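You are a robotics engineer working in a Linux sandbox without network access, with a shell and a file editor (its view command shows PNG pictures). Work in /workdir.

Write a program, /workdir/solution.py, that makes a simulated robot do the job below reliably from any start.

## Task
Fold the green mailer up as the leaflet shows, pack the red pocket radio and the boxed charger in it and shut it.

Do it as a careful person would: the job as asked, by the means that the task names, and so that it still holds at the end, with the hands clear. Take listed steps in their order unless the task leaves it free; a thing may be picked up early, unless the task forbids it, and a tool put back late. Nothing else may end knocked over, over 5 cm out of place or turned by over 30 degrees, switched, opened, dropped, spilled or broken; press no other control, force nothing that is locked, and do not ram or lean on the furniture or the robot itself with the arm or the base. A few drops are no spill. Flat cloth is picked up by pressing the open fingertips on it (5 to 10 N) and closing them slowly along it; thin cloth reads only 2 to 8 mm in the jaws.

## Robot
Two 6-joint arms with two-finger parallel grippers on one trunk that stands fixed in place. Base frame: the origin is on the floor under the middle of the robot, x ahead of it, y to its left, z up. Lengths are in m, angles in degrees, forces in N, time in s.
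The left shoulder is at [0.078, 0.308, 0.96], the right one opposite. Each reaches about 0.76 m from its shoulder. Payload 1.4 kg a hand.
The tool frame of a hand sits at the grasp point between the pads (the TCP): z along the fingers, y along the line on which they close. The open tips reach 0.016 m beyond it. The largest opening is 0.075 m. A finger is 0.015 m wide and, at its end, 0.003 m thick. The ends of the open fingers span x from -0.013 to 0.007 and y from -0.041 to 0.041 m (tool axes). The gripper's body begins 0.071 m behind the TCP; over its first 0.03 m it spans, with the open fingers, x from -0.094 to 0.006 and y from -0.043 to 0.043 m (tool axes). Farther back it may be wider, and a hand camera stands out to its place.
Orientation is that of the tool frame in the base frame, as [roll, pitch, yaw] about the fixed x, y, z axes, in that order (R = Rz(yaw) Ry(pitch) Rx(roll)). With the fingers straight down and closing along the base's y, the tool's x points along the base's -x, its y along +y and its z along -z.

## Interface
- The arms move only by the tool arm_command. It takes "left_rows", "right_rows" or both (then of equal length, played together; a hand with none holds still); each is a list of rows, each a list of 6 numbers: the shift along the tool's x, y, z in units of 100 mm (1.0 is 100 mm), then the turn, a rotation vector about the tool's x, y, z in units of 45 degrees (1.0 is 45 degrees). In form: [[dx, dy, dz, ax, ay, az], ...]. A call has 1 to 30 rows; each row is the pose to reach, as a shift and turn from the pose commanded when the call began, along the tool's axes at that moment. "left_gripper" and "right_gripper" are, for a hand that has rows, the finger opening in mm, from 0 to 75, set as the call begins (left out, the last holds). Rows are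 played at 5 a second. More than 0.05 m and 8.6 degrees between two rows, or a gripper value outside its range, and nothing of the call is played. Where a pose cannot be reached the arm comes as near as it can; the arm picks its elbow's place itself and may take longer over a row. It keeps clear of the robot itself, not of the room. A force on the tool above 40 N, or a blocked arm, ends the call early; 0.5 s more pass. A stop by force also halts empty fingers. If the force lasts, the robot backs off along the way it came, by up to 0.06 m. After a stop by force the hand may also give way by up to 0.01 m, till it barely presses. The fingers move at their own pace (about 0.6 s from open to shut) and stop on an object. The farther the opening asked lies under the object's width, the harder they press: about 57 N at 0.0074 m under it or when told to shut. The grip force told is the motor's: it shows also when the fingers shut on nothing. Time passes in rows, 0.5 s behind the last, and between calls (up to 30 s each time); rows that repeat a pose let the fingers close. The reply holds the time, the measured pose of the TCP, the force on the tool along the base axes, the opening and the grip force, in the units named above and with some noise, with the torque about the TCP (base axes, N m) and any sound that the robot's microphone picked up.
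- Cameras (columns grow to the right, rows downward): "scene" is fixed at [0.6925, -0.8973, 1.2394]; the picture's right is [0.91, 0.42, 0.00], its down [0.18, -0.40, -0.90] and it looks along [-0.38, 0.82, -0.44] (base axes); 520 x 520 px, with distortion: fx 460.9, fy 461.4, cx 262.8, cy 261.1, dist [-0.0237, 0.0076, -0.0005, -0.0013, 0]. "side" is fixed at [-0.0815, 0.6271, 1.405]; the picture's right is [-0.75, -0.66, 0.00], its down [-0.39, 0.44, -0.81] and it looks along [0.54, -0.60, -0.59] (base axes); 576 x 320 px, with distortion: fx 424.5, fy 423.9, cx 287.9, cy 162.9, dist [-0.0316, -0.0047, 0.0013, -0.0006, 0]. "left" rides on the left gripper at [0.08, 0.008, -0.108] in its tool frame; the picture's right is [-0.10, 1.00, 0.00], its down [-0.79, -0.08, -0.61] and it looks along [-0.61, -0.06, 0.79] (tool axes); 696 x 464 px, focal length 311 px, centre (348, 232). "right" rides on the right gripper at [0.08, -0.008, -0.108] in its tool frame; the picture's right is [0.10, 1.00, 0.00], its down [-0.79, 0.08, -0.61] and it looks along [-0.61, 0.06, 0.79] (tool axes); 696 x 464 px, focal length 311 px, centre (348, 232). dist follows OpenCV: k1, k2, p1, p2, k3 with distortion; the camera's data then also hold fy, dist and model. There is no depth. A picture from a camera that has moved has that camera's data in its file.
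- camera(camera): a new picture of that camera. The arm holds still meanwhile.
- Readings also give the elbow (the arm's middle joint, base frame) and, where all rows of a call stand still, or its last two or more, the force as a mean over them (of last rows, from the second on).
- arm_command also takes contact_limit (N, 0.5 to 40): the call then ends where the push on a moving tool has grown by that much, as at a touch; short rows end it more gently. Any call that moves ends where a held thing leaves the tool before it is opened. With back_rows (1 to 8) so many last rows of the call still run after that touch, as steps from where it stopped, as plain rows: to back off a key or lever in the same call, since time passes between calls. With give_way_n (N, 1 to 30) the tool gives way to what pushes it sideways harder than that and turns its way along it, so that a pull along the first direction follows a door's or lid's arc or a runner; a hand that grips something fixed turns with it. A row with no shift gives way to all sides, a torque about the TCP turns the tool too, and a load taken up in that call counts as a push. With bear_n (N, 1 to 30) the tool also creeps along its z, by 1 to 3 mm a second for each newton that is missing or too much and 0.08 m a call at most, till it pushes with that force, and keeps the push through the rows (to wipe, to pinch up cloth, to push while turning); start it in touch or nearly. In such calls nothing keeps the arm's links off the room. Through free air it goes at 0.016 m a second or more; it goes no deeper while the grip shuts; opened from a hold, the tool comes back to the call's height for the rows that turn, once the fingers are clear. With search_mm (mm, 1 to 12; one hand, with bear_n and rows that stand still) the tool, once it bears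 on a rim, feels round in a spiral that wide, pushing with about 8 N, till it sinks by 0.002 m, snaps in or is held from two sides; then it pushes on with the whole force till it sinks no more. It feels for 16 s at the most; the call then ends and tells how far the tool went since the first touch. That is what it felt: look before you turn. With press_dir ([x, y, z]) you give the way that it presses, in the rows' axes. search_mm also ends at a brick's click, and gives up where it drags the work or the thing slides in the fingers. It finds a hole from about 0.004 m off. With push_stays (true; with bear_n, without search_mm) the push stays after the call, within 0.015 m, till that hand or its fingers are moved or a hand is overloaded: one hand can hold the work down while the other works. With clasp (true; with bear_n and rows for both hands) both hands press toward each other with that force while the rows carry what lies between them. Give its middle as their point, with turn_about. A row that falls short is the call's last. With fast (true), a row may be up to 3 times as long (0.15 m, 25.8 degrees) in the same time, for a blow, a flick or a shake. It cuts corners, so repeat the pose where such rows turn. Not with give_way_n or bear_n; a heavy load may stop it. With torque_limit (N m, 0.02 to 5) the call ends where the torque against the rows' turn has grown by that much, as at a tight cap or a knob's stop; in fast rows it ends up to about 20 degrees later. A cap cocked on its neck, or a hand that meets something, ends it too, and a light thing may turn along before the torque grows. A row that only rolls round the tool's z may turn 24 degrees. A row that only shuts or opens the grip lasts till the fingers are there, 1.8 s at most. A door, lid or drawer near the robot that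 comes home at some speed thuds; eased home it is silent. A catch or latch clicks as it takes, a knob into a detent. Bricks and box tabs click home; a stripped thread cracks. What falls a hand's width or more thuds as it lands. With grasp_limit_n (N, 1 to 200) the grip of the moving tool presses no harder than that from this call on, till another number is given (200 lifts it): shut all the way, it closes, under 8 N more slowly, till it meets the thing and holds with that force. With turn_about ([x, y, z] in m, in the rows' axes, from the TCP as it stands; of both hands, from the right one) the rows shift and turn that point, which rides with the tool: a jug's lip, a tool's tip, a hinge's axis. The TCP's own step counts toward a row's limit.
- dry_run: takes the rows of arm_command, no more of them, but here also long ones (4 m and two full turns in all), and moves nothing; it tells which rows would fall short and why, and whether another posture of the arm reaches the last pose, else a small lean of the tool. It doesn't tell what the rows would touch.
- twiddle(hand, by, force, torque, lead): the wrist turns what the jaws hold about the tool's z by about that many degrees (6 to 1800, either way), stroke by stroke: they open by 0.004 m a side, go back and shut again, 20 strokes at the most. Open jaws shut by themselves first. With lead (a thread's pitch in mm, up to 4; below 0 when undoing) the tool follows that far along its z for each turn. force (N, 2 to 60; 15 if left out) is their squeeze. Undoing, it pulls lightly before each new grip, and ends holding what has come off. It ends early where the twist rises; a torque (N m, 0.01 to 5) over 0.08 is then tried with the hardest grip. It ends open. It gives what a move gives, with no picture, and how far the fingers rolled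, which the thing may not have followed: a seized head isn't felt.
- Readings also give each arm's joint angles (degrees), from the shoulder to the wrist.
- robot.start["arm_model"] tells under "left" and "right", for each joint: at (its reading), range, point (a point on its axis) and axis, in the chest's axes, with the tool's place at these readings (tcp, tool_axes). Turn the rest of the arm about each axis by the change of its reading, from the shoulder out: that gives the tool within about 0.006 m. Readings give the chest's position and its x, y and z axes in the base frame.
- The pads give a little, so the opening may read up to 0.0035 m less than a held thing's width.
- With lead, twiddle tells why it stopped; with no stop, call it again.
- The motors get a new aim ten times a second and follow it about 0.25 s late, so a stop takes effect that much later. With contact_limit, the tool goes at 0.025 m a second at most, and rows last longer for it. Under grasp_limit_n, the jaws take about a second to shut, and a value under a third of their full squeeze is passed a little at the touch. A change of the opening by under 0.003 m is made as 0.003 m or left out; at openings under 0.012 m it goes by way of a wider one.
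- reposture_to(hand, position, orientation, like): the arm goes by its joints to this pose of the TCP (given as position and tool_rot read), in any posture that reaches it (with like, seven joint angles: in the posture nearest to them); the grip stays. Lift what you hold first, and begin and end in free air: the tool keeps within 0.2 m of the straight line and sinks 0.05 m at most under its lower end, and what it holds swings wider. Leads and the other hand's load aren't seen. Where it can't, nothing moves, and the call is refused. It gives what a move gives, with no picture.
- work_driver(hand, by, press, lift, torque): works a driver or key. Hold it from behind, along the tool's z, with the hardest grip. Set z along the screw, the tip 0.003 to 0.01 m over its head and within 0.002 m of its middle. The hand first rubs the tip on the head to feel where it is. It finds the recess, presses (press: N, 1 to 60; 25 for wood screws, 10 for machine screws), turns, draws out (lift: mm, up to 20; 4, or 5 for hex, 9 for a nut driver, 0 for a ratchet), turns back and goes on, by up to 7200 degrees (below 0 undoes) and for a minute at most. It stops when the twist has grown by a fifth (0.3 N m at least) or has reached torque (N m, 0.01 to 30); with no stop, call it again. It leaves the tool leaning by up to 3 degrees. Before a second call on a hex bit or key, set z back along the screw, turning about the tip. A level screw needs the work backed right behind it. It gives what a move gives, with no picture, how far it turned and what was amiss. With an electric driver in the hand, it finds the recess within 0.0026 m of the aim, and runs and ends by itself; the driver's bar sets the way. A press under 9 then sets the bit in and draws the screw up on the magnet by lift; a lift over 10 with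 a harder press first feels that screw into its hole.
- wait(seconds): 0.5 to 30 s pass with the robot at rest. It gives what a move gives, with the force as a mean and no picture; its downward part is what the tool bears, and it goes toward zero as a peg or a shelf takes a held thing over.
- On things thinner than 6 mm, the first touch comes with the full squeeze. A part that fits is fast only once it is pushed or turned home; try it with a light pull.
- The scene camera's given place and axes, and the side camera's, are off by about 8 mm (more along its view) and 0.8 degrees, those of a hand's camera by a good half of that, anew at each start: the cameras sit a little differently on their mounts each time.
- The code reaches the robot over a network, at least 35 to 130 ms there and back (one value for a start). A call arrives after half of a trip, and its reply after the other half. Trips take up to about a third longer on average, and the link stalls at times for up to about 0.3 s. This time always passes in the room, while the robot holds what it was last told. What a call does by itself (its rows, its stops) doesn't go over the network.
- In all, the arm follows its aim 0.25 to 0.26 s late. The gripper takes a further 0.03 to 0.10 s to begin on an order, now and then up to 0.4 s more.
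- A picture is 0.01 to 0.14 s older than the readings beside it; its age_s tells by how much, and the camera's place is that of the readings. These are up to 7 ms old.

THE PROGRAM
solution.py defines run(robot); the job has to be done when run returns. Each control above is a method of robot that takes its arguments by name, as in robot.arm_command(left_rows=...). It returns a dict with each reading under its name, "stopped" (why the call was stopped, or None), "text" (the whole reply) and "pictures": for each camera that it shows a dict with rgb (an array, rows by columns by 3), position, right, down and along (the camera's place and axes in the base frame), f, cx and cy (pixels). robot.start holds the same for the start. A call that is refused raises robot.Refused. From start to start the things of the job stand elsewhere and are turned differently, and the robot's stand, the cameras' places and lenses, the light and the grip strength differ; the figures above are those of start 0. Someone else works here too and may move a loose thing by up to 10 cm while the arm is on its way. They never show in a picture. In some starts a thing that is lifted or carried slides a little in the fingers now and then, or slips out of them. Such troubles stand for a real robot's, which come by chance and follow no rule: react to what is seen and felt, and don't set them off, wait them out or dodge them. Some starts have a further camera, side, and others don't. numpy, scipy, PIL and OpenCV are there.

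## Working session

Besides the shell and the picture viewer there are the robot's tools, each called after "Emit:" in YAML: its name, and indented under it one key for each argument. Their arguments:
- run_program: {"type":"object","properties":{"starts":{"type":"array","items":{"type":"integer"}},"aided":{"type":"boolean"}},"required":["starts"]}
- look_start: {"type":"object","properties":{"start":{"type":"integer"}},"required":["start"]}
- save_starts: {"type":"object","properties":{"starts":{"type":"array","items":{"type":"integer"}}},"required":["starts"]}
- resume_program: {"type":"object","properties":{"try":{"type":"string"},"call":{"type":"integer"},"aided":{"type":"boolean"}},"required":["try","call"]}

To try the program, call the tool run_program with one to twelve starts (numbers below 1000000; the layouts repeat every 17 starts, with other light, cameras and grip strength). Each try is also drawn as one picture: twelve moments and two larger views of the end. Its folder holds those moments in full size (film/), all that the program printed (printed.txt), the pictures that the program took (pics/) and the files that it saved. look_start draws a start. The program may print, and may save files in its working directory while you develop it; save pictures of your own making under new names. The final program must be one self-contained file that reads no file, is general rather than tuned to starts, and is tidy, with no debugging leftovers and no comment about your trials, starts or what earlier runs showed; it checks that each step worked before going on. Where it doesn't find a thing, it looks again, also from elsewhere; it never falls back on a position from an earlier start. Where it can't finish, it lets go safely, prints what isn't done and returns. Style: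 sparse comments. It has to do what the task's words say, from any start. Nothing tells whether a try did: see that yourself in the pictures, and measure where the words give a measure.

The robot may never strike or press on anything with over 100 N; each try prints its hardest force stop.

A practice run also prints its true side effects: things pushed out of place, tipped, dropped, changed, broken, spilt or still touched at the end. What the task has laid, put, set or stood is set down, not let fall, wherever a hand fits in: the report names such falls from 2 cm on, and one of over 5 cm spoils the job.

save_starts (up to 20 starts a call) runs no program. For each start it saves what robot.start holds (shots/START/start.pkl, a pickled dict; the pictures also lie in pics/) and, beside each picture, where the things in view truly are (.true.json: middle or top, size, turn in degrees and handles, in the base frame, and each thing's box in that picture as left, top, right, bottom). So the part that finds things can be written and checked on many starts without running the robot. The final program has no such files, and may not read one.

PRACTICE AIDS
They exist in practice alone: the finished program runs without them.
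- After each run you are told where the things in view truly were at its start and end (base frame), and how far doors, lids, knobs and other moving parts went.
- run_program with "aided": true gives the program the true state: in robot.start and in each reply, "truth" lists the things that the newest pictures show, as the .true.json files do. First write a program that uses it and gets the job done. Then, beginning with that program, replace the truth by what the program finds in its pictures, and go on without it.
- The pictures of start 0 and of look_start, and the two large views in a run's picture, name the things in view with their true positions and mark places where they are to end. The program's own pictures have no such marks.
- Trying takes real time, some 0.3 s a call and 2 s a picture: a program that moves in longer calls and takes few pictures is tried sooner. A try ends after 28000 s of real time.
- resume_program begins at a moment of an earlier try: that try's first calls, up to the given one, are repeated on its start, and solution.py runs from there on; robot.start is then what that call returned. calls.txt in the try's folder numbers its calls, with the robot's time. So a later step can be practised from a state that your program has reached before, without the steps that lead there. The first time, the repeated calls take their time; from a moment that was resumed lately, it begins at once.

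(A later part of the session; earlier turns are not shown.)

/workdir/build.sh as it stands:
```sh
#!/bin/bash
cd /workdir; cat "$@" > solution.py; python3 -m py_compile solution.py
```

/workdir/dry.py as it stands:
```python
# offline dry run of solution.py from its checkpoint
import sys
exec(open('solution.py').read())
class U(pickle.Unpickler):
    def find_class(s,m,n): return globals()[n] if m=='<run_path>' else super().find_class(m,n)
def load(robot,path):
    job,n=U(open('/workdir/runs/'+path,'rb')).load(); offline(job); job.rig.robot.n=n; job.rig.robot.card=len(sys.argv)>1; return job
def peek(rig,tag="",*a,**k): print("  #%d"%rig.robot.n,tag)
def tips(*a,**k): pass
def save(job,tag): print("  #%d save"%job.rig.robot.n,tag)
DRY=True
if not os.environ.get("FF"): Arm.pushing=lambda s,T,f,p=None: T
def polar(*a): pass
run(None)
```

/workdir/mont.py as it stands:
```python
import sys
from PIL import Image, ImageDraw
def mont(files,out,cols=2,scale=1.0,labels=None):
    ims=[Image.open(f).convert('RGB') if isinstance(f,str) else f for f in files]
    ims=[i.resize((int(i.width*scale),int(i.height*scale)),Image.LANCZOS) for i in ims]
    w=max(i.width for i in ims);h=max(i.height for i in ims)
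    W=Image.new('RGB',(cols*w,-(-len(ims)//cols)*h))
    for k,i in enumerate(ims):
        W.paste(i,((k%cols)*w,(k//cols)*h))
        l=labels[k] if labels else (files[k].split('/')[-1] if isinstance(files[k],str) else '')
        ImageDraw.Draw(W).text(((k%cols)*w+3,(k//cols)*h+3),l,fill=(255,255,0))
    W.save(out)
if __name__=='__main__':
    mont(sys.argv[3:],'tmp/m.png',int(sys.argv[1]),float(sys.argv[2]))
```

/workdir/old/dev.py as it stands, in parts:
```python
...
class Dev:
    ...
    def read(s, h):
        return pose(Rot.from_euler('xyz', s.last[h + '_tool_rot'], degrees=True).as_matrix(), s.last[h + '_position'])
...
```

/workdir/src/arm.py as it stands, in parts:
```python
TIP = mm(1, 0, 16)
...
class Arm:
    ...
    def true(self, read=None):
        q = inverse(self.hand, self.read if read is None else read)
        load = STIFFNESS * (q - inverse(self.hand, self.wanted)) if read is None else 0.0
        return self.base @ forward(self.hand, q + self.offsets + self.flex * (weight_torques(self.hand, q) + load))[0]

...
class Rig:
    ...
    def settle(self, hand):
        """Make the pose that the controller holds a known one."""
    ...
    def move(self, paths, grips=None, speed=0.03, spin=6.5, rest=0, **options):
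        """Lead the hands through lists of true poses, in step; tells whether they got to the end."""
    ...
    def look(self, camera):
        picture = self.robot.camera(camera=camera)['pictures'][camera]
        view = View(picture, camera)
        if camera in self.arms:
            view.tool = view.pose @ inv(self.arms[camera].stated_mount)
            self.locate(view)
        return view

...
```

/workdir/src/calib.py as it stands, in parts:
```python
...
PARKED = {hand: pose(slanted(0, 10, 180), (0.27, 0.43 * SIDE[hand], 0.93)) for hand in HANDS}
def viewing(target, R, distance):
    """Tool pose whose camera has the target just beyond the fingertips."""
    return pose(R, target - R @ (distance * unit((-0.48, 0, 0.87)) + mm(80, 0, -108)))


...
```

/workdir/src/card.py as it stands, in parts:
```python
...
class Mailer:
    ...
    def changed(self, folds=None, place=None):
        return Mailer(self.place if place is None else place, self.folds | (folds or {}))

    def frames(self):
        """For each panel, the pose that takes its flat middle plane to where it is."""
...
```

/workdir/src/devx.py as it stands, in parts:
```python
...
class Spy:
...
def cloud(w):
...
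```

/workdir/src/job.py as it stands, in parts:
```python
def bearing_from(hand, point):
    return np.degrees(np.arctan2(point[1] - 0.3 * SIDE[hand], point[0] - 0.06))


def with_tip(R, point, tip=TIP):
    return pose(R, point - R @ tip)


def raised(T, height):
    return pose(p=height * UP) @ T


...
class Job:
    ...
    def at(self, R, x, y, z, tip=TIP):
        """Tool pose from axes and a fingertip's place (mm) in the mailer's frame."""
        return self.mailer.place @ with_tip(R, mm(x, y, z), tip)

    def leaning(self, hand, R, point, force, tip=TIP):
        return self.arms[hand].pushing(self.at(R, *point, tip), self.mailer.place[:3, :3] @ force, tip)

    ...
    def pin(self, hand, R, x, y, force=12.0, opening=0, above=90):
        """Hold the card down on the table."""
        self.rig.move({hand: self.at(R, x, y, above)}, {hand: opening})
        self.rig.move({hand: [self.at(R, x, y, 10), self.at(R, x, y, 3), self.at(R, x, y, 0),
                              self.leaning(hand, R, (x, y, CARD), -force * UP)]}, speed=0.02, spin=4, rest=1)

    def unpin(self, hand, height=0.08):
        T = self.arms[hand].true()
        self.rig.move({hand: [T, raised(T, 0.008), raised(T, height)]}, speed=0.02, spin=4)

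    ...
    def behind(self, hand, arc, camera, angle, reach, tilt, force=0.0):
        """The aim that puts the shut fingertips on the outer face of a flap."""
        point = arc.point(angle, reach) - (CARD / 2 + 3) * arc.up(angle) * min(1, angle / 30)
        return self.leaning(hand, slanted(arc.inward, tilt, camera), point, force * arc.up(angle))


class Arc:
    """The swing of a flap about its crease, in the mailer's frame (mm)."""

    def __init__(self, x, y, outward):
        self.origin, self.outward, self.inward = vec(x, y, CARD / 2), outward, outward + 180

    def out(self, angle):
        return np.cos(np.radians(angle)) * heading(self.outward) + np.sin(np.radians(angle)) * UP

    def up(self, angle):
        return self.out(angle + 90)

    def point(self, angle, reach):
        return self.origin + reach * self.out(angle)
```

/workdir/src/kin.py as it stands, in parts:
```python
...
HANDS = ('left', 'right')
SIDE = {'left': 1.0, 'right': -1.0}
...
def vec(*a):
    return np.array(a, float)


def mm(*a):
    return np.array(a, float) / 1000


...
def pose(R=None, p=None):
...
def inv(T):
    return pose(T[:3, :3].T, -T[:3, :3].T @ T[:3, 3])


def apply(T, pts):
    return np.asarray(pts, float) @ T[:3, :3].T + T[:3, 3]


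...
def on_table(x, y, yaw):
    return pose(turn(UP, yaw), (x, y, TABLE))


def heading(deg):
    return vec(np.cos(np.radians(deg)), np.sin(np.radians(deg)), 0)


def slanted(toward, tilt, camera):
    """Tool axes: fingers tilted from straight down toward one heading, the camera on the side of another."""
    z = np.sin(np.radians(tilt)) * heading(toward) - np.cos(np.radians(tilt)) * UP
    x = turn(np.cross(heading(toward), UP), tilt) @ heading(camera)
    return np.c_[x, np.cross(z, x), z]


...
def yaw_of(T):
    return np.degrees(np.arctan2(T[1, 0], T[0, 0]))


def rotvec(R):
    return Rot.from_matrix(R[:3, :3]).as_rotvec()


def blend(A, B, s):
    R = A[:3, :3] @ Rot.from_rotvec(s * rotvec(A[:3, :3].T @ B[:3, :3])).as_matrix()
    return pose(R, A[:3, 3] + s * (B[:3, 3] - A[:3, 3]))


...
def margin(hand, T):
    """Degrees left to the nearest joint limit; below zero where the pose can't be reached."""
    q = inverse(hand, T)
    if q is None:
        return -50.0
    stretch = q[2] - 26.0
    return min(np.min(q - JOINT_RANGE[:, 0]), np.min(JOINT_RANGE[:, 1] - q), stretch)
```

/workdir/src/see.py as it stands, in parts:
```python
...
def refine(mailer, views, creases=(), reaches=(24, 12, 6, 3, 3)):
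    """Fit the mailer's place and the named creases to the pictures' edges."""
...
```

Emit:
resume_program:
  try: "019_start13"
  call: 73
  aided: true

```text
start 13: the program ran to its end; ended at 222 s after 48 calls; force stops 0; side effects: none; picture: runs/026_start13/film.png
truly, at the start (base frame, m): green mailer middle [0.395, -0.043, 0.741], turned 150.0 degrees; red pocket radio middle [0.375, -0.462, 0.749], turned -123.0 degrees; green mailer inside top [0.393, -0.046, 0.743], turned 150.0 degrees; boxed charger middle [0.438, 0.331, 0.748], turned -108.0 degrees; green mailer right front ear middle [0.338, 0.082, 0.741], turned to -0.0 degrees (shut 90.0, open 0.0); green mailer right wall top middle [0.261, 0.035, 0.741], turned to -0.0 degrees (shut 90.0, open 0.0); green mailer right outer wall middle [0.289, 0.019, 0.741], turned to -0.0 degrees (shut 90.0, open 0.0); green mailer right inner wall middle [0.234, 0.051, 0.741], turned to -0.0 degrees (shut 90.0, open 0.0); green mailer front wall middle [0.436, 0.026, 0.741], turned to 0.0 degrees (shut 90.0, open 0.0); green mailer right back ear middle [0.258, -0.054, 0.741], turned to 0.0 degrees (shut 90.0, open 0.0); green mailer lid middle [0.314, -0.18, 0.741], turned to -0.0 degrees (shut 90.0, open 0.0); green mailer back wall middle [0.354, -0.112, 0.741], turned to -0.0 degrees (shut 90.0, open 0.0); green mailer right lid wing middle [0.225, -0.129, 0.741], turned to 0.0 degrees (shut 90.0, open 0.0); green mailer tuck flap middle [0.276, -0.245, 0.741], turned to -0.0 degrees (shut 90.0, open 0.0); green mailer left lid wing middle [0.403, -0.233, 0.741], turned to 0.0 degrees (shut 90.0, open 0.0); green mailer left back ear middle [0.452, -0.168, 0.741], turned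 to 0.0 degrees (shut 90.0, open 0.0)
truly, at the end (base frame, m): green mailer middle [0.382, -0.001, 0.741], turned 177.0 degrees; red pocket radio middle [0.375, -0.462, 0.749], turned -123.0 degrees; green mailer inside top [0.381, -0.005, 0.743], turned 177.0 degrees; boxed charger middle [0.438, 0.331, 0.748], turned -108.0 degrees; green mailer lid middle [0.378, -0.065, 0.849], turned to 0.0 degrees (shut 90.0, open 0.0); green mailer tuck flap middle [0.378, -0.075, 0.923], turned to -1.2 degrees (shut 90.0, open 0.0); green mailer front wall middle [0.386, 0.077, 0.75], turned to 18.2 degrees (shut 90.0, open 0.0); green mailer right lid wing middle [0.275, -0.06, 0.849], turned to 0.1 degrees (shut 90.0, open 0.0); green mailer left lid wing middle [0.481, -0.071, 0.849], turned to 0.1 degrees (shut 90.0, open 0.0); green mailer back wall middle [0.379, -0.056, 0.77], turned to 83.2 degrees (shut 90.0, open 0.0); green mailer left front ear middle [0.498, 0.07, 0.75], turned to 0.0 degrees (shut 90.0, open 0.0); green mailer right front ear middle [0.274, 0.082, 0.75], turned to 0.0 degrees (shut 90.0, open 0.0); green mailer right back ear middle [0.266, -0.053, 0.768], turned to -9.0 degrees (shut 90.0, open 0.0); green mailer left back ear middle [0.49, -0.065, 0.768], turned to -9.0 degrees (shut 90.0, open 0.0); green mailer left outer wall middle [0.504, -0.008, 0.742], turned to 0.0 degrees (shut 90.0, open 0.0); green mailer right outer wall middle [0.259, 0.005, 0.742], turned to 0.0 degrees (shut 90.0, open 0.0)
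truly, parts that move: green mailer right front ear turns from 90 (shut) to 0 (open) degrees: -0 at the start, -0 to -0 on the way, 0 at the end; green mailer right wall top turns from 90 (shut) to 0 (open) degrees: -0 at the start, -0 to -0 on the way, -0 at the end; green mailer right outer wall turns from 90 (shut) to 0 (open) degrees: -0 at the start, -0 to 2.6 on the way, 0 at the end; green mailer right inner wall turns from 90 (shut) to 0 (open) degrees: -0 at the start, -0 to -0 on the way, -0 at the end; green mailer front wall turns from 90 (shut) to 0 (open) degrees: 0 at the start, 0 to 42.8 on the way, 18.2 at the end; green mailer right back ear turns from 90 (shut) to 0 (open) degrees: 0 at the start, -23.5 to 0.1 on the way, -9 at the end; green mailer lid turns from 90 (shut) to 0 (open) degrees: -0 at the start, -0 to 6.9 on the way, 0 at the end; green mailer back wall turns from 90 (shut) to 0 (open) degrees: -0 at the start, -0 to 147.6 on the way, 83.2 at the end
  #83 catch l [  21.8 -110.6    0.3] lag [-10.2  51.7   5.1] F [ 0.4 -9.   0.8] w 60
  #85 arc l [ 22.2 -68.9 108. ] lag [-4.1 44.1 -4.7] F [ 1.3 -7.4  3.7] w 60
  #86 lifted M[0.38, -0.03, 0.775] y175.0 t40 bw=39 fw=7 row=3
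  #88 off M[0.38, -0.019, 0.75] y176.0 t10 bw=10 row=2 low=2
  #94 pinned M[0.381, -0.018, 0.741] y176.0 t0 fw=14 bw=11 row=1 low=1
  #95 r44 a36 l [ 22.  -86.7  27.4] lag [-2.4  9.3 22. ] F [-1.3 -1.  -4.8] w 0
  #96 (45, 48, 58, 5) M[0.381, -0.018, 0.741] y176.0 t0 fw=43 bw=11 row=1 low=1
  #98 off M[0.381, -0.018, 0.741] y176.0 t0 bw=11 fw=18 row=1 low=1
  #102 pinned M[0.38, -0.019, 0.741] y175.0 t0 fw=18 bw=11 low=1 row=1
CK V call 102
  #105 under M[0.38, -0.019, 0.741] y175.0 t0 fw=18 bw=11 low=1 row=1
  #106 r102 a43 r [ -0.9 126.2  70.5] lag [ 1.2 -5.   6.5] F [-1.5  3.2 -2. ] w 0
  #107 (45, 100, 70, 2.5) M[0.381, -0.017, 0.741] y176.0 t0 li=7 fw=18 tf=-1 bw=40
  #108 r57 a94 r [-1.2 47.1 58.3] lag [ 1.6 -4.4 -2.1] F [-0.2  3.   0.6] w 0
  #109 (90, 46, 45, 5) M[0.381, -0.017, 0.741] y176.0 t0 bw=92 fw=18 li=1 tf=-1
  #110 r59 a136 r [-1.   8.8 42.7] lag [ 2.6  4.  -9.7] F [1.1 0.2 2.7] w 0
  #111 (135, 46, 20, 5) M[0.381, -0.017, 0.741] y176.0 t0 bw=135 fw=18 li=1 tf=-1
  #113 unpinned M[0.381, -0.017, 0.741] y176.0 t0 bw=135 li=1 fw=18 lbe=-1 rbe=-1 tf=-1
  #114 r69 a146 r [-1.9 -5.8 39.4] lag [  5.9   8.1 -26.3] F [-0.2  0.7  9.3] w 0
  #115 (148, 45, 10, 10) M[0.382, -0.005, 0.741] y177.0 t0 bw=139 li=1 fw=18 lbe=-6 rbe=-6 tf=-1
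  #116 r69 a150 r [-1.3 -8.5 36.4] lag [  8.2   6.8 -41.8] F [-0.2  2.8 12.9] w 0
  #117 (155, 45, 5, 15) M[0.382, -0.005, 0.741] y177.0 t0 bw=144 li=1 fw=18 tf=-1 lbe=-15 rbe=-15
  #118 r70 a153 r [ -1.  -10.7  33.3] lag [ 12.3   9.8 -53.2] F [ 0.1  3.2 18.3] w 0
  #119 (158, 45, 5, 20) M[0.382, -0.005, 0.741] y177.0 t0 bw=148 li=1 fw=18 tf=-1 lbe=-24 rbe=-24
  #121 released M[0.382, -0.001, 0.741] y177.0 t0 tf=-1 fw=18 bw=83 rbe=-9 lbe=-9
CK back call 121
```

```bash
cd /workdir && ls runs/026_start13/pics | tail -4; ls runs/026_start13/film; python3 mont.py 2 0.8 $(ls runs/026_start13/pics/*left.png | tail -1) runs/026_start13/film/11*.png
```

```text
151_scene.json
151_scene.png
153_left.json
153_left.png
00_150s.png
01_159s.png
02_174s.png
03_183s.png
04_193s.png
05_205s.png
06_211s.png
07_214s.png
08_215s.png
09_217s.png
10_218s.png
11_222s.png
```

View /workdir/tmp/m.png

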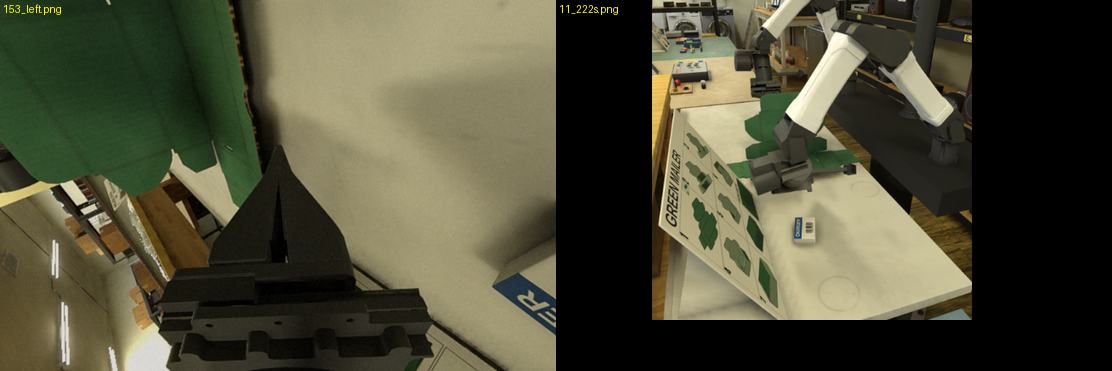

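```bash
cd /workdir && python3 - <<'E'
s=open('src/job.py').read()
s=s.replace('''

class Arc:''','''
    def spot(self, panel, folds, x, y):
        """A point of a folded panel (mm) and the normal of its inner face, in the mailer's frame."""
        T = self.mailer.changed(folds, np.eye(4)).frames()[panel]
        return 1000 * apply(T, mm(x, y, 0)), T[:3, 2]

    def against(self, hand, R, panel, folds, x, y, force=0.0, clear=5.0, tip=TIP):
        """The aim that pushes on a panel's outer face."""
        point, normal = self.spot(panel, folds, x, y)
        return self.leaning(hand, R, point - clear * normal, force * normal, tip)

    def observe(self, creases=(), hands=HANDS):
        if 'DRY' in globals(): return
        self.mailer, n = refine(self.mailer, [self.rig.look(hand) for hand in hands], creases, (40, 24, 12, 6, 3, 3))
        seen(self, creases, n)

    def survey_pose(self, hand, target=(0, 0, 20), distance=0.3):
        target = apply(self.mailer.place, mm(*target))
        toward = bearing_from(hand, target)
        return viewing(target, slanted(toward, 12, toward + 180), distance)


def sided(hand, toward, tilt, camera):
    """Tool axes given for the right hand, mirrored for the left."""
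    return slanted(toward, tilt, camera) if hand == 'right' else slanted(180 - toward, tilt, 180 - camera)


def other(hand):
    return 'left' if hand == 'right' else 'right'


class Arc:''')
open('src/job.py','w').write(s)
E
cat >> src/devx.py <<'E'
LONG = {'front': 'front wall', 'back': 'back wall', 'tuck': 'tuck flap'}
def truth_name(c):
    return LONG.get(c) or c.replace('outer', 'outer wall').replace('inner', 'inner wall').replace('top', 'wall top').replace('wing', 'lid wing')
def seen(job, creases, n):
    tr = getattr(job.rig.robot, 'truth', {}); t = tr.get('green mailer')
    print(f'  #{job.rig.robot.n} SEEN', job.mailer.place[:2, 3] * 1000, round(yaw_of(job.mailer.place), 1), 'n', n, 'true', t and (t['centre'][:2], t['yaw']),
          *[f"{c}={job.mailer.folds[c]:.0f}({tr.get(truth_name(c), {}).get('now')})" for c in creases])
E
cat > src/x3.py <<'E'
def ear(job, hand, wall):
    rig = job.rig; s = -SIDE[hand]; name = f'{hand} {wall} ear'
    if wall == 'back':
        plan = [(-12, 180, 55, 270, 0), (10, 180, 55, 270, 2), (35, 175, 55, 265, 2), (60, 160, 52, 250, 1.5), (90, 140, 48, 230, 1.5), (120, 128, 45, 218, 1.5), (145, 125, 45, 215, 1.5), (165, 125, 45, 215, 1.5)]
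    else:
        plan = [(-12, 160, 32, 340, 0), (10, 160, 32, 340, 2), (35, 165, 32, 345, 2), (60, 170, 32, 350, 1.5), (90, 180, 32, 0, 1.5), (120, 195, 32, 0, 1.5), (145, 205, 32, 0, 1.5), (165, 205, 32, 0, 1.5)]
    y = 73 if wall == 'back' else -73
    P = lambda a, toward, tilt, cam, f, r=37: job.against(hand, sided(hand, toward, tilt, cam), name, {name: a}, s * (90 + r), y, f)
    first = P(-30, *plan[0][1:])
    side = pose(p=job.mailer.place[:3, :3] @ mm(s * 50, 0, 50))
    rig.move({hand: [raised(side @ first, 0.04), side @ first, first]}, {hand: 0})
    for part in (plan[:3], plan[3:5], plan[5:]):
        rig.move({hand: [P(*a) for a in part]}, speed=0.008, rest=1); peek(rig, f'{name} {part[-1][0]}', other(hand))
        job.mailer = job.mailer.changed({name: part[-1][0] - 20})
    back = [P(a, t, ti, c, 0) for a, t, ti, c, f in plan[:2:-1]]
    job.mailer = job.mailer.changed({name: 85})
    rig.move({hand: back + [side @ back[-1]]}, speed=0.02); peek(rig, 'off', other(hand))
def run(robot):
    job = load(robot, '026_start13/ck_back.pkl'); rig = job.rig
    job.mailer = job.mailer.changed({'back': 80, 'front': 18, 'left back ear': -8, 'right back ear': -8})
    front = Arc(20, -51.4, -90)
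    F = lambda *a: job.behind('left', front, 0, *a)
    def go(hand, arc, p, speed=0.008, cam=None):
        rig.move({hand: [job.behind(hand, arc, 0, *a) for a in p]}, speed=speed, rest=1); polar(job, hand, arc); peek(rig, str(p[-1]), cam or hand)
    over = slanted(180, 22, 0)
    rig.move({'right': [job.at(over, 0, 150, 235), job.at(over, 20, -15, 235)], 'left': [job.at(slanted(90, 30, 0), 0, -160, 120), job.at(slanted(110, 25, 0), 0, -160, 130)]})
    job.observe(('back', 'front'))
    job.pin('right', slanted(90, 4, 0), 20, 15, 18, above=150)
    rig.move({'left': [job.at(slanted(90, 45, 0), 20, -135, 50), F(6, 80, 58)]}, {'left': 0})
    rig.move({'left': [F(6, 46, 58)]}, speed=0.015)
    go('left', front, [(25, 46, 58, 2), (50, 46, 58, 4), (90, 46, 57, 4)])
    go('left', front, [(115, 46, 55, 4), (135, 46, 52, 4)])
    go('left', front, [(146, 46, 50, 10), (150, 46, 50, 16)])
    rig.move({'left': [F(135, 46, 52, 3), F(100, 46, 55, 1), F(60, 55, 50), F(55, 120, 40)]}, speed=0.02)
    job.unpin('right', 0.14); job.mailer = job.mailer.changed({'front': 80, 'left front ear': -8, 'right front ear': -8})
    rig.move({'right': [job.at(over, 20, -15, 235), job.at(over, 60, 190, 235)], 'left': job.at(slanted(110, 25, 0), 0, -160, 130)})
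    job.observe(('back', 'front'))
    save(job, 'walls')
    # carry
    point, normal = job.spot('front', {}, -45, -51.4 - 28)
    R = slanted(90, 90 - job.mailer.folds['front'], 0)
    rig.move({'left': [job.at(R, *(point - 70 * R[:, 2])), job.at(R, *point)]}, {'left': 30}, speed=0.02)
    rig.move({}, {'left': 0}, grasp_limit_n=20, rest=4); tips(job, 'grasp', 'left')
    grip = inv(job.mailer.place) @ job.arms['left'].true(); goal = on_table(0.37, -0.03, -90)
    rig.move({'right': PARKED['right']})
    rig.move({'left': [blend(job.mailer.place, goal, t) @ grip for t in np.linspace(0, 1, 7)[1:]]}, spin=5, rest=2)
    job.mailer = job.mailer.changed(place=goal)
    rig.move({}, {'left': 30}, rest=3)
    rig.move({'left': [job.at(R, *(point - 70 * R[:, 2])), job.survey_pose('left', (-60, 0, 20))], 'right': [PARKED['right'], job.survey_pose('right', (60, 0, 20))]})
    job.observe(('back', 'front')); save(job, 'B')
    job.pin('left', sided('left', 150, 20, 330), -45, -5, 18, above=100)
    ear(job, 'right', 'front'); ear(job, 'right', 'back')
    save(job, 'ears1')
E
./build.sh src/{kin,card,arm,see,calib,job,devx,x3}.py && python3 dry.py card
```

```text
  #126 {'l:front': 4}
  #127 (90, 46, 57, 4)
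  #128 {'where': ([7.0, -16.0, -35.0], [6.0, 43.0, -71.0]), 'hands': 19}
  #128 (135, 46, 52, 4)
  #129 {'where': ([7.0, -21.0, -47.0], [6.0, 43.0, -71.0]), 'hands': 14}
  #129 (150, 46, 50, 16)
  #130 {'where': ([-29.0, -14.0, -29.0], [-27.0, 43.0, -71.0]), 'hands': 20}
  #132 save walls
  #134 {'l:front': 0}
  #136 {'l:front': -1, 'ljoint': -19, 'l:lid': -1, 'l:right wing': 0, 'l:tuck': 1}
  #137 {'ljoint': -19}
  #138 {'ljoint': -21}
  #138 save B
  #142 {'r:right front ear': -1}
  #142 right front ear 35
  #143 {'r:right front ear': 1}
  #143 right front ear 90
  #144 {'r:right front ear': -1, 'where': ([-94.0, -43.0, -101.0], [-94.0, 9.0, -71.0]), 'hands': 3}
  #144 right front ear 165
  #145 {'where': ([-94.0, -43.0, -101.0], [-90.0, 0.0, -71.0]), 'hands': 4, 'r:right front ear': -1}
  #145 off
  #146 {'r:right back ear': 3}
  #147 {'r:right back ear': 1}
  #147 right back ear 35
  #148 {'r:right back ear': 1}
  #148 right back ear 90
  #149 {'r:right back ear': -1, 'r:right front ear': 0}
  #149 right back ear 165
  #150 {'r:right back ear': -1, 'r:right front ear': -1}
  #150 off
  #150 save ears1
```

```bash
cd /workdir && python3 - <<'E'
s=open('src/x3.py').read()
a=s.index("    job.unpin('right', 0.14)"); 
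s=s[:a]+'''    job.unpin('right', 0.10); job.mailer = job.mailer.changed({'front': 80, 'left front ear': -8, 'right front ear': -8})
    rig.move({'right': job.at(slanted(90, 10, 0), 40, -40, 130), 'left': job.at(slanted(110, 25, 0), 0, -190, 130)})
    job.observe(('back', 'front'))
    save(job, 'walls')
    point, normal = job.spot('front', {}, 50, -51.4 - 28)
    R = slanted(90, 90 - job.mailer.folds['front'], 0)
    rig.move({'right': job.at(R, *(point - 70 * R[:, 2])), 'left': PARKED['left']}, {'right': 30})
    rig.move({'right': job.at(R, *point)}, speed=0.02)
    rig.move({}, {'right': 0}, grasp_limit_n=20, rest=4); tips(job, 'grasp', 'right')
    grip = inv(job.mailer.place) @ job.arms['right'].true(); goal = on_table(0.37, -0.03, -90)
    rig.move({'right': [blend(job.mailer.place, goal, t) @ grip for t in np.linspace(0, 1, 7)[1:]]}, spin=5, rest=2)
    job.mailer = job.mailer.changed(place=goal)
    rig.move({}, {'right': 30}, rest=3)
    rig.move({'right': [job.at(R, *(point - 70 * R[:, 2])), job.survey_pose('right', (90, -20, 20))], 'left': [PARKED['left'], job.survey_pose('left', (-90, -20, 20))]})
    job.observe(('back', 'front')); save(job, 'B')
    job.pin('left', slanted(90, 28, 270), -55, 0, 18, above=100)
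    ear(job, 'right', 'back'); ear(job, 'right', 'front')
    save(job, 'ears1')
'''
s=s.replace("job.pin('right', slanted(90, 4, 0), 20, 15, 18, above=150)","job.pin('right', slanted(90, 2, 0), 20, 17, 18, above=150)").replace("(135, 46, 52, 4)","(135, 46, 55, 4)").replace("(146, 46, 50, 10), (150, 46, 50, 16)","(146, 46, 55, 10), (150, 46, 55, 16)")
open('src/x3.py','w').write(s)
E
./build.sh src/{kin,card,arm,see,calib,job,devx,x3}.py && python3 dry.py card | grep "{"
```

```text
  #126 {'l:front': 4}
  #132 {'rjoint': -4}
  #133 {'rjoint': -5}
  #134 {'rjoint': 2}
  #135 {'r:front': 0}
  #136 {'r:front': -1, 'r:right wing': -1, 'r:back': -1, 'r:lid': -1, 'r:tuck': -1}
  #141 {'r:right back ear': 3}
  #142 {'r:right back ear': 1}
  #143 {'r:right back ear': 1}
  #144 {'r:right back ear': -1}
  #145 {'r:right back ear': -1}
  #147 {'r:right front ear': -1}
  #148 {'r:right front ear': 1}
  #149 {'r:right front ear': -1}
  #150 {'r:right front ear': -1}
```

```bash
cd /workdir && sed -i "s/R = slanted(90, 90 - job.mailer.folds\['front'\], 0)/R = turn((1, 0, 0), 90 - job.mailer.folds['front']) @ slanted(180, 18, 0)/; s/job.at(slanted(90, 10, 0), 40, -40, 130)/job.at(slanted(180, 15, 0), 40, -40, 110)/" src/x3.py && ./build.sh src/{kin,card,arm,see,calib,job,devx,x3}.py && python3 dry.py | grep "{"
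```

```text
(no output)
```

Emit:
resume_program:
  try: "026_start13"
  call: 121
  aided: true

```text
start 13: the program ran to its end; ended at 290 s after 46 calls; force stops 1, the hardest at 49 N; side effects: order box right front ear is still touched; picture: runs/027_start13/film.png
truly, at the start (base frame, m): green mailer middle [0.395, -0.043, 0.741], turned 150.0 degrees; red pocket radio middle [0.375, -0.462, 0.749], turned -123.0 degrees; green mailer inside top [0.393, -0.046, 0.743], turned 150.0 degrees; boxed charger middle [0.438, 0.331, 0.748], turned -108.0 degrees; green mailer right front ear middle [0.338, 0.082, 0.741], turned to -0.0 degrees (shut 90.0, open 0.0); green mailer right wall top middle [0.261, 0.035, 0.741], turned to -0.0 degrees (shut 90.0, open 0.0); green mailer right outer wall middle [0.289, 0.019, 0.741], turned to -0.0 degrees (shut 90.0, open 0.0); green mailer right inner wall middle [0.234, 0.051, 0.741], turned to -0.0 degrees (shut 90.0, open 0.0); green mailer front wall middle [0.436, 0.026, 0.741], turned to 0.0 degrees (shut 90.0, open 0.0); green mailer right back ear middle [0.258, -0.054, 0.741], turned to 0.0 degrees (shut 90.0, open 0.0); green mailer lid middle [0.314, -0.18, 0.741], turned to -0.0 degrees (shut 90.0, open 0.0); green mailer back wall middle [0.354, -0.112, 0.741], turned to -0.0 degrees (shut 90.0, open 0.0); green mailer right lid wing middle [0.225, -0.129, 0.741], turned to 0.0 degrees (shut 90.0, open 0.0); green mailer tuck flap middle [0.276, -0.245, 0.741], turned to -0.0 degrees (shut 90.0, open 0.0); green mailer left lid wing middle [0.403, -0.233, 0.741], turned to 0.0 degrees (shut 90.0, open 0.0); green mailer left back ear middle [0.452, -0.168, 0.741], turned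 to 0.0 degrees (shut 90.0, open 0.0)
truly, at the end (base frame, m): green mailer middle [0.419, -0.051, 0.773], turned -159.0 degrees; red pocket radio middle [0.375, -0.462, 0.749], turned -123.0 degrees; green mailer inside top [0.42, -0.055, 0.772], turned -159.0 degrees; boxed charger middle [0.438, 0.331, 0.748], turned -108.0 degrees; green mailer right wall top middle [0.274, -0.106, 0.774], turned to -0.0 degrees (shut 90.0, open 0.0); green mailer right inner wall middle [0.245, -0.117, 0.774], turned to -0.0 degrees (shut 90.0, open 0.0); green mailer right outer wall middle [0.304, -0.094, 0.774], turned to 0.1 degrees (shut 90.0, open 0.0); green mailer right front ear middle [0.302, -0.059, 0.83], turned to -0.5 degrees (shut 90.0, open 0.0); green mailer right back ear middle [0.337, -0.153, 0.754], turned to -5.0 degrees (shut 90.0, open 0.0); green mailer right lid wing middle [0.371, -0.217, 0.791], turned to -0.3 degrees (shut 90.0, open 0.0); green mailer front wall middle [0.407, -0.02, 0.831], turned to 70.9 degrees (shut 90.0, open 0.0); green mailer back wall middle [0.443, -0.114, 0.756], turned to 62.9 degrees (shut 90.0, open 0.0); green mailer lid middle [0.468, -0.181, 0.79], turned to -1.0 degrees (shut 90.0, open 0.0); green mailer tuck flap middle [0.492, -0.244, 0.823], turned to -1.2 degrees (shut 90.0, open 0.0); green mailer left front ear middle [0.512, 0.02, 0.83], turned to -1.1 degrees (shut 90.0, open 0.0); green mailer left outer wall middle [0.534, -0.008, 0.773], turned to 0.0 degrees (shut 90.0, open 0.0)
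truly, parts that move: green mailer right front ear turns from 90 (shut) to 0 (open) degrees: -0 at the start, -6.4 to -0 on the way, -0.5 at the end; green mailer right wall top turns from 90 (shut) to 0 (open) degrees: -0 at the start, -0 to -0 on the way, -0 at the end; green mailer right outer wall turns from 90 (shut) to 0 (open) degrees: -0 at the start, -0 to 2.5 on the way, 0.1 at the end; green mailer right inner wall turns from 90 (shut) to 0 (open) degrees: -0 at the start, -0 to -0 on the way, -0 at the end; green mailer front wall turns from 90 (shut) to 0 (open) degrees: 0 at the start, 0 to 138.1 on the way, 70.9 at the end; green mailer right back ear turns from 90 (shut) to 0 (open) degrees: 0 at the start, -22.7 to 0.1 on the way, -5 at the end; green mailer lid turns from 90 (shut) to 0 (open) degrees: -0 at the start, -1.2 to 6.8 on the way, -1 at the end; green mailer back wall turns from 90 (shut) to 0 (open) degrees: -0 at the start, -0 to 147.3 on the way, 62.9 at the end
41] y177.0 t0 fw=112 bw=83 rbe=-8 lbe=-8
  #133 r41 a136 l [ 20.6 -22.1  29.3] lag [ 17.9   1.9 -41.4] F [-1.6 -5.3  9.9] w 0
  #134 (150, 46, 55, 16) M[0.382, 0.001, 0.741] y177.0 t0 fw=138 bw=83 rfe=-6 rbe=-8 lfe=-6 lbe=-8
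  #135 left hand out of reach, approached as far as the arm can: row 3 (row 3: the arm would meet the other arm; short by 0.012 m and 1.0 degrees)
  #136 right hand out of reach, approached as far as the arm can: row 1 (row 1: the arm would meet the other arm; short by 0.026 m and 3.0 degrees)
  #137 right hand out of reach, approached as far as the arm can: row 1 (row 1: the arm would meet the other arm; short by 0.017 m and 5.0 degrees)
  #139 SEEN [378.9   1.4] 177.2 n 36 true ([0.382, 0.001], 177.0) back=85(82.9) front=92(89.4)
CK walls call 139
  #140 left hand out of reach, approached as far as the arm can: row 9 (row 9: the arm would meet the robot's body; short by 0.022 m and 2.0 degrees)
  #141 STOP stopped in row 3 (right hand): the force on the tool passed its limit at 49 N (the readings are from
  #142 grasp r [18.6 22.9  2.6] lag [ 7.5 15.6  3.2] F [-1.  -0.8  3.4] w 0
  #147 SEEN [ 366.1 -108. ] -81.7 n 34 true ([0.392, -0.037], -177.0) back=81(62.9) front=18(70.9)
CK B call 147
  #148 left hand out of reach, approached as far as the arm can: row 4 (row 4: the arm would meet the other arm; short by 0.016 m and 4.0 degrees)
  #149 left hand out of reach, approached as far as the arm can: row 4 (row 4: the arm would meet the other arm; short by 0.006 m and 0.0 degrees)
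  #150 right hand out of reach, approached as far as the arm can: row 10 (row 10: joint 4 at its end (1 is at the shoulder); short by 0.013 m and 3.0 degrees
  #152 right back ear 35 M[0.419, -0.051, 0.773] y-159.0 t36 rfe=-1 tf=-1 rbe=-5 li=-1 fw=71 bw=63 lbe=-5
  #154 right back ear 90 M[0.419, -0.051, 0.773] y-159.0 t36 rfe=-1 rbe=-5 tf=-1 li=-1 fw=71 bw=63 lbe=-5
  #156 right back ear 165 M[0.419, -0.051, 0.773] y-159.0 t36 rfe=-1 li=-1 tf=-1 rbe=-5 bw=63 fw=71 lbe=-5
  #158 off M[0.419, -0.051, 0.773] y-159.0 t36 rfe=-1 rbe=-5 tf=-1 fw=71 bw=63 li=-1 lfe=-1
  #161 right front ear 35 M[0.419, -0.051, 0.773] y-159.0 t36 rbe=-5 fw=71 bw=63 tf=-1 li=-1 lfe=-1
  #163 right front ear 90 M[0.419, -0.051, 0.773] y-159.0 t36 rbe=-5 fw=71 bw=63 tf=-1 li=-1 lfe=-1
  #165 right front ear 165 M[0.419, -0.051, 0.773] y-159.0 t36 rbe=-5 fw=71 bw=63 li=-1 tf=-1 lfe=-1
  #167 off M[0.419, -0.051, 0.773] y-159.0 t36 rbe=-5 fw=71 bw=63 li=-1 tf=-1 lfe=-1
CK ears1 call 167
```

```bash
cd /workdir && head -14 runs/027_start13/printed.txt | cut -c1-260; cat runs/027_start13/calls.txt | sed -n 1,3p; grep -h "would meet" runs/*/printed.txt | cut -c1-200 | sort | uniq | head -20
```

```text
  #124 SEEN [380.9   2.5] 177.3 n 257 true ([0.382, 0.001], 177.0) back=83(83.0) front=19(18.2)
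  #129 r38 a74 l [ 21.1 -61.9  37.4] lag [ 0.9 13.9 15.1] F [-0.6 -5.9 -1.8] w 0
  #130 (90, 46, 57, 4) M[0.382, 0.001, 0.741] y177.0 t0 fw=77 bw=83 rbe=-8 lbe=-8
  #131 left hand out of reach, approached as far as the arm can: row 4 (row 4: the arm would meet the other arm; short by 0.003 m and 0.0 degrees)
  #131 r42 a110 l [ 19.1 -37.   40.3] lag [ 4.7 16.7 -9.9] F [-0.7 -3.5  1.7] w 0
  #132 (135, 46, 55, 4) M[0.382, 0.001, 0.741] y177.0 t0 fw=112 bw=83 rbe=-8 lbe=-8
  #133 r41 a136 l [ 20.6 -22.1  29.3] lag [ 17.9   1.9 -41.4] F [-1.6 -5.3  9.9] w 0
  #134 (150, 46, 55, 16) M[0.382, 0.001, 0.741] y177.0 t0 fw=138 bw=83 rfe=-6 rbe=-8 lfe=-6 lbe=-8
  #135 left hand out of reach, approached as far as the arm can: row 3 (row 3: the arm would meet the other arm; short by 0.012 m and 1.0 degrees)
  #136 right hand out of reach, approached as far as the arm can: row 1 (row 1: the arm would meet the other arm; short by 0.026 m and 3.0 degrees)
  #137 right hand out of reach, approached as far as the arm can: row 1 (row 1: the arm would meet the other arm; short by 0.017 m and 5.0 degrees)
  #139 SEEN [378.9   1.4] 177.2 n 36 true ([0.382, 0.001], 177.0) back=85(82.9) front=92(89.4)
CK walls call 139
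  #140 left hand out of reach, approached as far as the arm can: row 9 (row 9: the arm would meet the robot's body; short by 0.022 m and 2.0 degrees)
1 0.8 s reposture_to
2 1.6 s reposture_to
3 4.6 s arm_command
  #131 left hand out of reach, approached as far as the arm can: row 4 (row 4: the arm would meet the other arm; short by 0.003 m and 0.0 degrees)
  #135 left hand out of reach, approached as far as the arm can: row 3 (row 3: the arm would meet the other arm; short by 0.012 m and 1.0 degrees)
  #136 right hand out of reach, approached as far as the arm can: row 1 (row 1: the arm would meet the other arm; short by 0.026 m and 3.0 degrees)
  #137 right hand out of reach, approached as far as the arm can: row 1 (row 1: the arm would meet the other arm; short by 0.017 m and 5.0 degrees)
  #140 left hand out of reach, approached as far as the arm can: row 9 (row 9: the arm would meet the robot's body; short by 0.022 m and 2.0 degrees)
  #148 left hand out of reach, approached as far as the arm can: row 4 (row 4: the arm would meet the other arm; short by 0.016 m and 4.0 degrees)
  #149 left hand out of reach, approached as far as the arm can: row 4 (row 4: the arm would meet the other arm; short by 0.006 m and 0.0 degrees)
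  #53 right hand out of reach, approached as far as the arm can: row 10 (row 10: the arm would meet the robot's body; short by 0.014 m and 3.0 degrees)
  #59 right hand out of reach, approached as far as the arm can: row 3 (row 3: the arm would meet the robot's body; short by 0.006 m and 0.0 degrees)
  #78 right hand out of reach, approached as far as the arm can: row 3 (row 3: the arm would meet the robot's body; short by 0.006 m and 0.0 degrees)
```

```bash
cd /workdir && cat > src/x4.py <<'E'
def run(robot):
    from scipy.spatial import cKDTree
    rig = Rig(Spy(robot))
    for h in HANDS: rig.settle(h)
    rig.move(PARKED, {'left': 0, 'right': 0}, rest=2)
    rng = np.random.default_rng(1); data = []; C = cloud(0)
    def rows(h, Ts): return [[*(10 * T[:3, 3]), *(np.degrees(rotvec(T)) / 45)] for T in [inv(rig.arms[h].sent) @ T for T in Ts]]
    def rand(h, p):
        b = bearing_from(h, p)
        return with_tip(slanted(b + rng.uniform(-110, 110), rng.uniform(0, 60), b + 180 + rng.uniform(-100, 100)), p)
    while len(data) < 260:
        p = vec(0.38, 0, 0.80) + rng.uniform(-0.04, 0.04, 3); body = len(data) >= 200
        if body:
            h = HANDS[len(data) % 2]; p[1] = rng.uniform(-0.3, 0.3) * 1 + 0.1 * SIDE[h]; p[2] = rng.uniform(0.75, 0.93)
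            L = rand(h, p); u = vec(1, 0, 0); P = apply(L, C); m = (P[:, 2] > .83) & (P[:, 2] < .94)
            if not m.any(): continue
            d0 = 0.13 - P[m, 0].min(); R = PARKED[other(h)]
        else:
            h = 'left'; R = rand('right', p); L = rand('left', p + rng.uniform(-0.04, 0.04, 3)); u = heading(rng.uniform(30, 150))
            tree = cKDTree(apply(R, C)); d0 = 0.35
            while d0 > -0.05 and tree.query(apply(L, C) + d0 * u)[0].min() > 0.008: d0 -= 0.004
        Ls = [pose(p=(d0 + 0.075 - 0.003 * k) * u) @ L for k in range(28)]
        if min(margin(other(h), R), margin(h, Ls[0]), margin(h, Ls[-1])) < 4: continue
        far = pose(p=(0.04, 0.08 * SIDE[h], 0)) @ Ls[0]
        if margin(h, far) < 2: continue
        r = robot.dry_run(**{h + '_rows': rows(h, [far, far] + Ls), other(h) + '_rows': rows(other(h), [PARKED[other(h)]] + [R] * 29)})
        data.append((h, R, Ls, r['text']))
        if len(data) in (1, 2, 3, 201, 202): print(r['text'][:450], list(r))
    pickle.dump(data, open('probe.pkl', 'wb'))
E
./build.sh src/{kin,card,arm,see,calib,job,devx,x4}.py
```

```text
(no output)
```

Emit:
run_program:
  starts: [13]
  aided: true

```text
start 13: the program ran to its end; ended at 32 s after 263 calls; force stops 0; side effects: none; picture: runs/028_start13/film.png
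truly, at the start (base frame, m): green mailer middle [0.395, -0.043, 0.741], turned 150.0 degrees; red pocket radio middle [0.375, -0.462, 0.749], turned -123.0 degrees; green mailer inside top [0.393, -0.046, 0.743], turned 150.0 degrees; boxed charger middle [0.438, 0.331, 0.748], turned -108.0 degrees; green mailer right front ear middle [0.338, 0.082, 0.741], turned to -0.0 degrees (shut 90.0, open 0.0); green mailer right wall top middle [0.261, 0.035, 0.741], turned to -0.0 degrees (shut 90.0, open 0.0); green mailer right outer wall middle [0.289, 0.019, 0.741], turned to -0.0 degrees (shut 90.0, open 0.0); green mailer right inner wall middle [0.234, 0.051, 0.741], turned to -0.0 degrees (shut 90.0, open 0.0); green mailer front wall middle [0.436, 0.026, 0.741], turned to 0.0 degrees (shut 90.0, open 0.0); green mailer right back ear middle [0.258, -0.054, 0.741], turned to 0.0 degrees (shut 90.0, open 0.0); green mailer lid middle [0.314, -0.18, 0.741], turned to -0.0 degrees (shut 90.0, open 0.0); green mailer back wall middle [0.354, -0.112, 0.741], turned to -0.0 degrees (shut 90.0, open 0.0); green mailer right lid wing middle [0.225, -0.129, 0.741], turned to 0.0 degrees (shut 90.0, open 0.0); green mailer tuck flap middle [0.276, -0.245, 0.741], turned to -0.0 degrees (shut 90.0, open 0.0); green mailer left lid wing middle [0.403, -0.233, 0.741], turned to 0.0 degrees (shut 90.0, open 0.0); green mailer left back ear middle [0.452, -0.168, 0.741], turned to 0.0 degrees (shut 90.0, open 0.0)
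truly, at the end (base frame, m): green mailer middle [0.395, -0.043, 0.741], turned 150.0 degrees; red pocket radio middle [0.375, -0.462, 0.749], turned -123.0 degrees; green mailer inside top [0.393, -0.046, 0.743], turned 150.0 degrees; boxed charger middle [0.438, 0.331, 0.748], turned -108.0 degrees; green mailer tuck flap middle [0.276, -0.245, 0.741], turned to -0.0 degrees (shut 90.0, open 0.0); green mailer left lid wing middle [0.403, -0.233, 0.741], turned to 0.0 degrees (shut 90.0, open 0.0); green mailer lid middle [0.314, -0.18, 0.741], turned to -0.0 degrees (shut 90.0, open 0.0); green mailer right lid wing middle [0.225, -0.129, 0.741], turned to 0.0 degrees (shut 90.0, open 0.0); leaflet middle [0.624, 0.35, 0.873], turned -90.0 degrees; green mailer left back ear middle [0.452, -0.168, 0.741], turned to 0.0 degrees (shut 90.0, open 0.0); green mailer back wall middle [0.354, -0.112, 0.741], turned to -0.0 degrees (shut 90.0, open 0.0); green mailer right front ear middle [0.338, 0.082, 0.741], turned to -0.0 degrees (shut 90.0, open 0.0); green mailer right inner wall middle [0.234, 0.051, 0.741], turned to -0.0 degrees (shut 90.0, open 0.0); green mailer right back ear middle [0.258, -0.054, 0.741], turned to 0.0 degrees (shut 90.0, open 0.0); green mailer right wall top middle [0.261, 0.035, 0.741], turned to -0.0 degrees (shut 90.0, open 0.0); green mailer left outer wall middle [0.501, -0.105, 0.741], turned to -0.0 degrees (shut 90.0, open 0.0)
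truly, parts that move: green mailer right front ear turns from 90 (shut) to 0 (open) degrees: -0 at the start, -0 to -0 on the way, -0 at the end; green mailer right wall top turns from 90 (shut) to 0 (open) degrees: -0 at the start, -0 to -0 on the way, -0 at the end; green mailer right outer wall turns from 90 (shut) to 0 (open) degrees: -0 at the start, -0 to -0 on the way, -0 at the end; green mailer right inner wall turns from 90 (shut) to 0 (open) degrees: -0 at the start, -0 to -0 on the way, -0 at the end; green mailer front wall turns from 90 (shut) to 0 (open) degrees: 0 at the start, 0 to 0 on the way, 0 at the end; green mailer right back ear turns from 90 (shut) to 0 (open) degrees: 0 at the start, 0 to 0 on the way, 0 at the end; green mailer lid turns from 90 (shut) to 0 (open) degrees: -0 at the start, -0 to -0 on the way, -0 at the end; green mailer back wall turns from 90 (shut) to 0 (open) degrees: -0 at the start, -0 to -0 on the way, -0 at the end
every row is in reach ['stopped', 'text', 'every row is in reach', 'truth', 'pictures']
every row is in reach ['stopped', 'text', 'every row is in reach', 'truth', 'pictures']
every row is in reach ['stopped', 'text', 'every row is in reach', 'truth', 'pictures']
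every row is in reach ['stopped', 'text', 'every row is in reach', 'truth', 'pictures']
right hand would fall short: row 28, 29, 30 (row 28: the arm would meet the robot's body; short by 0.006 m and 0.0 degrees; no clear posture reaches the last pose from here; it does with the tool turned by [-8.0, 13.0, -1.0] degrees about the base axes) ['stopped', 'text', 'right hand would fall short', 'truth', 'pictures']
```

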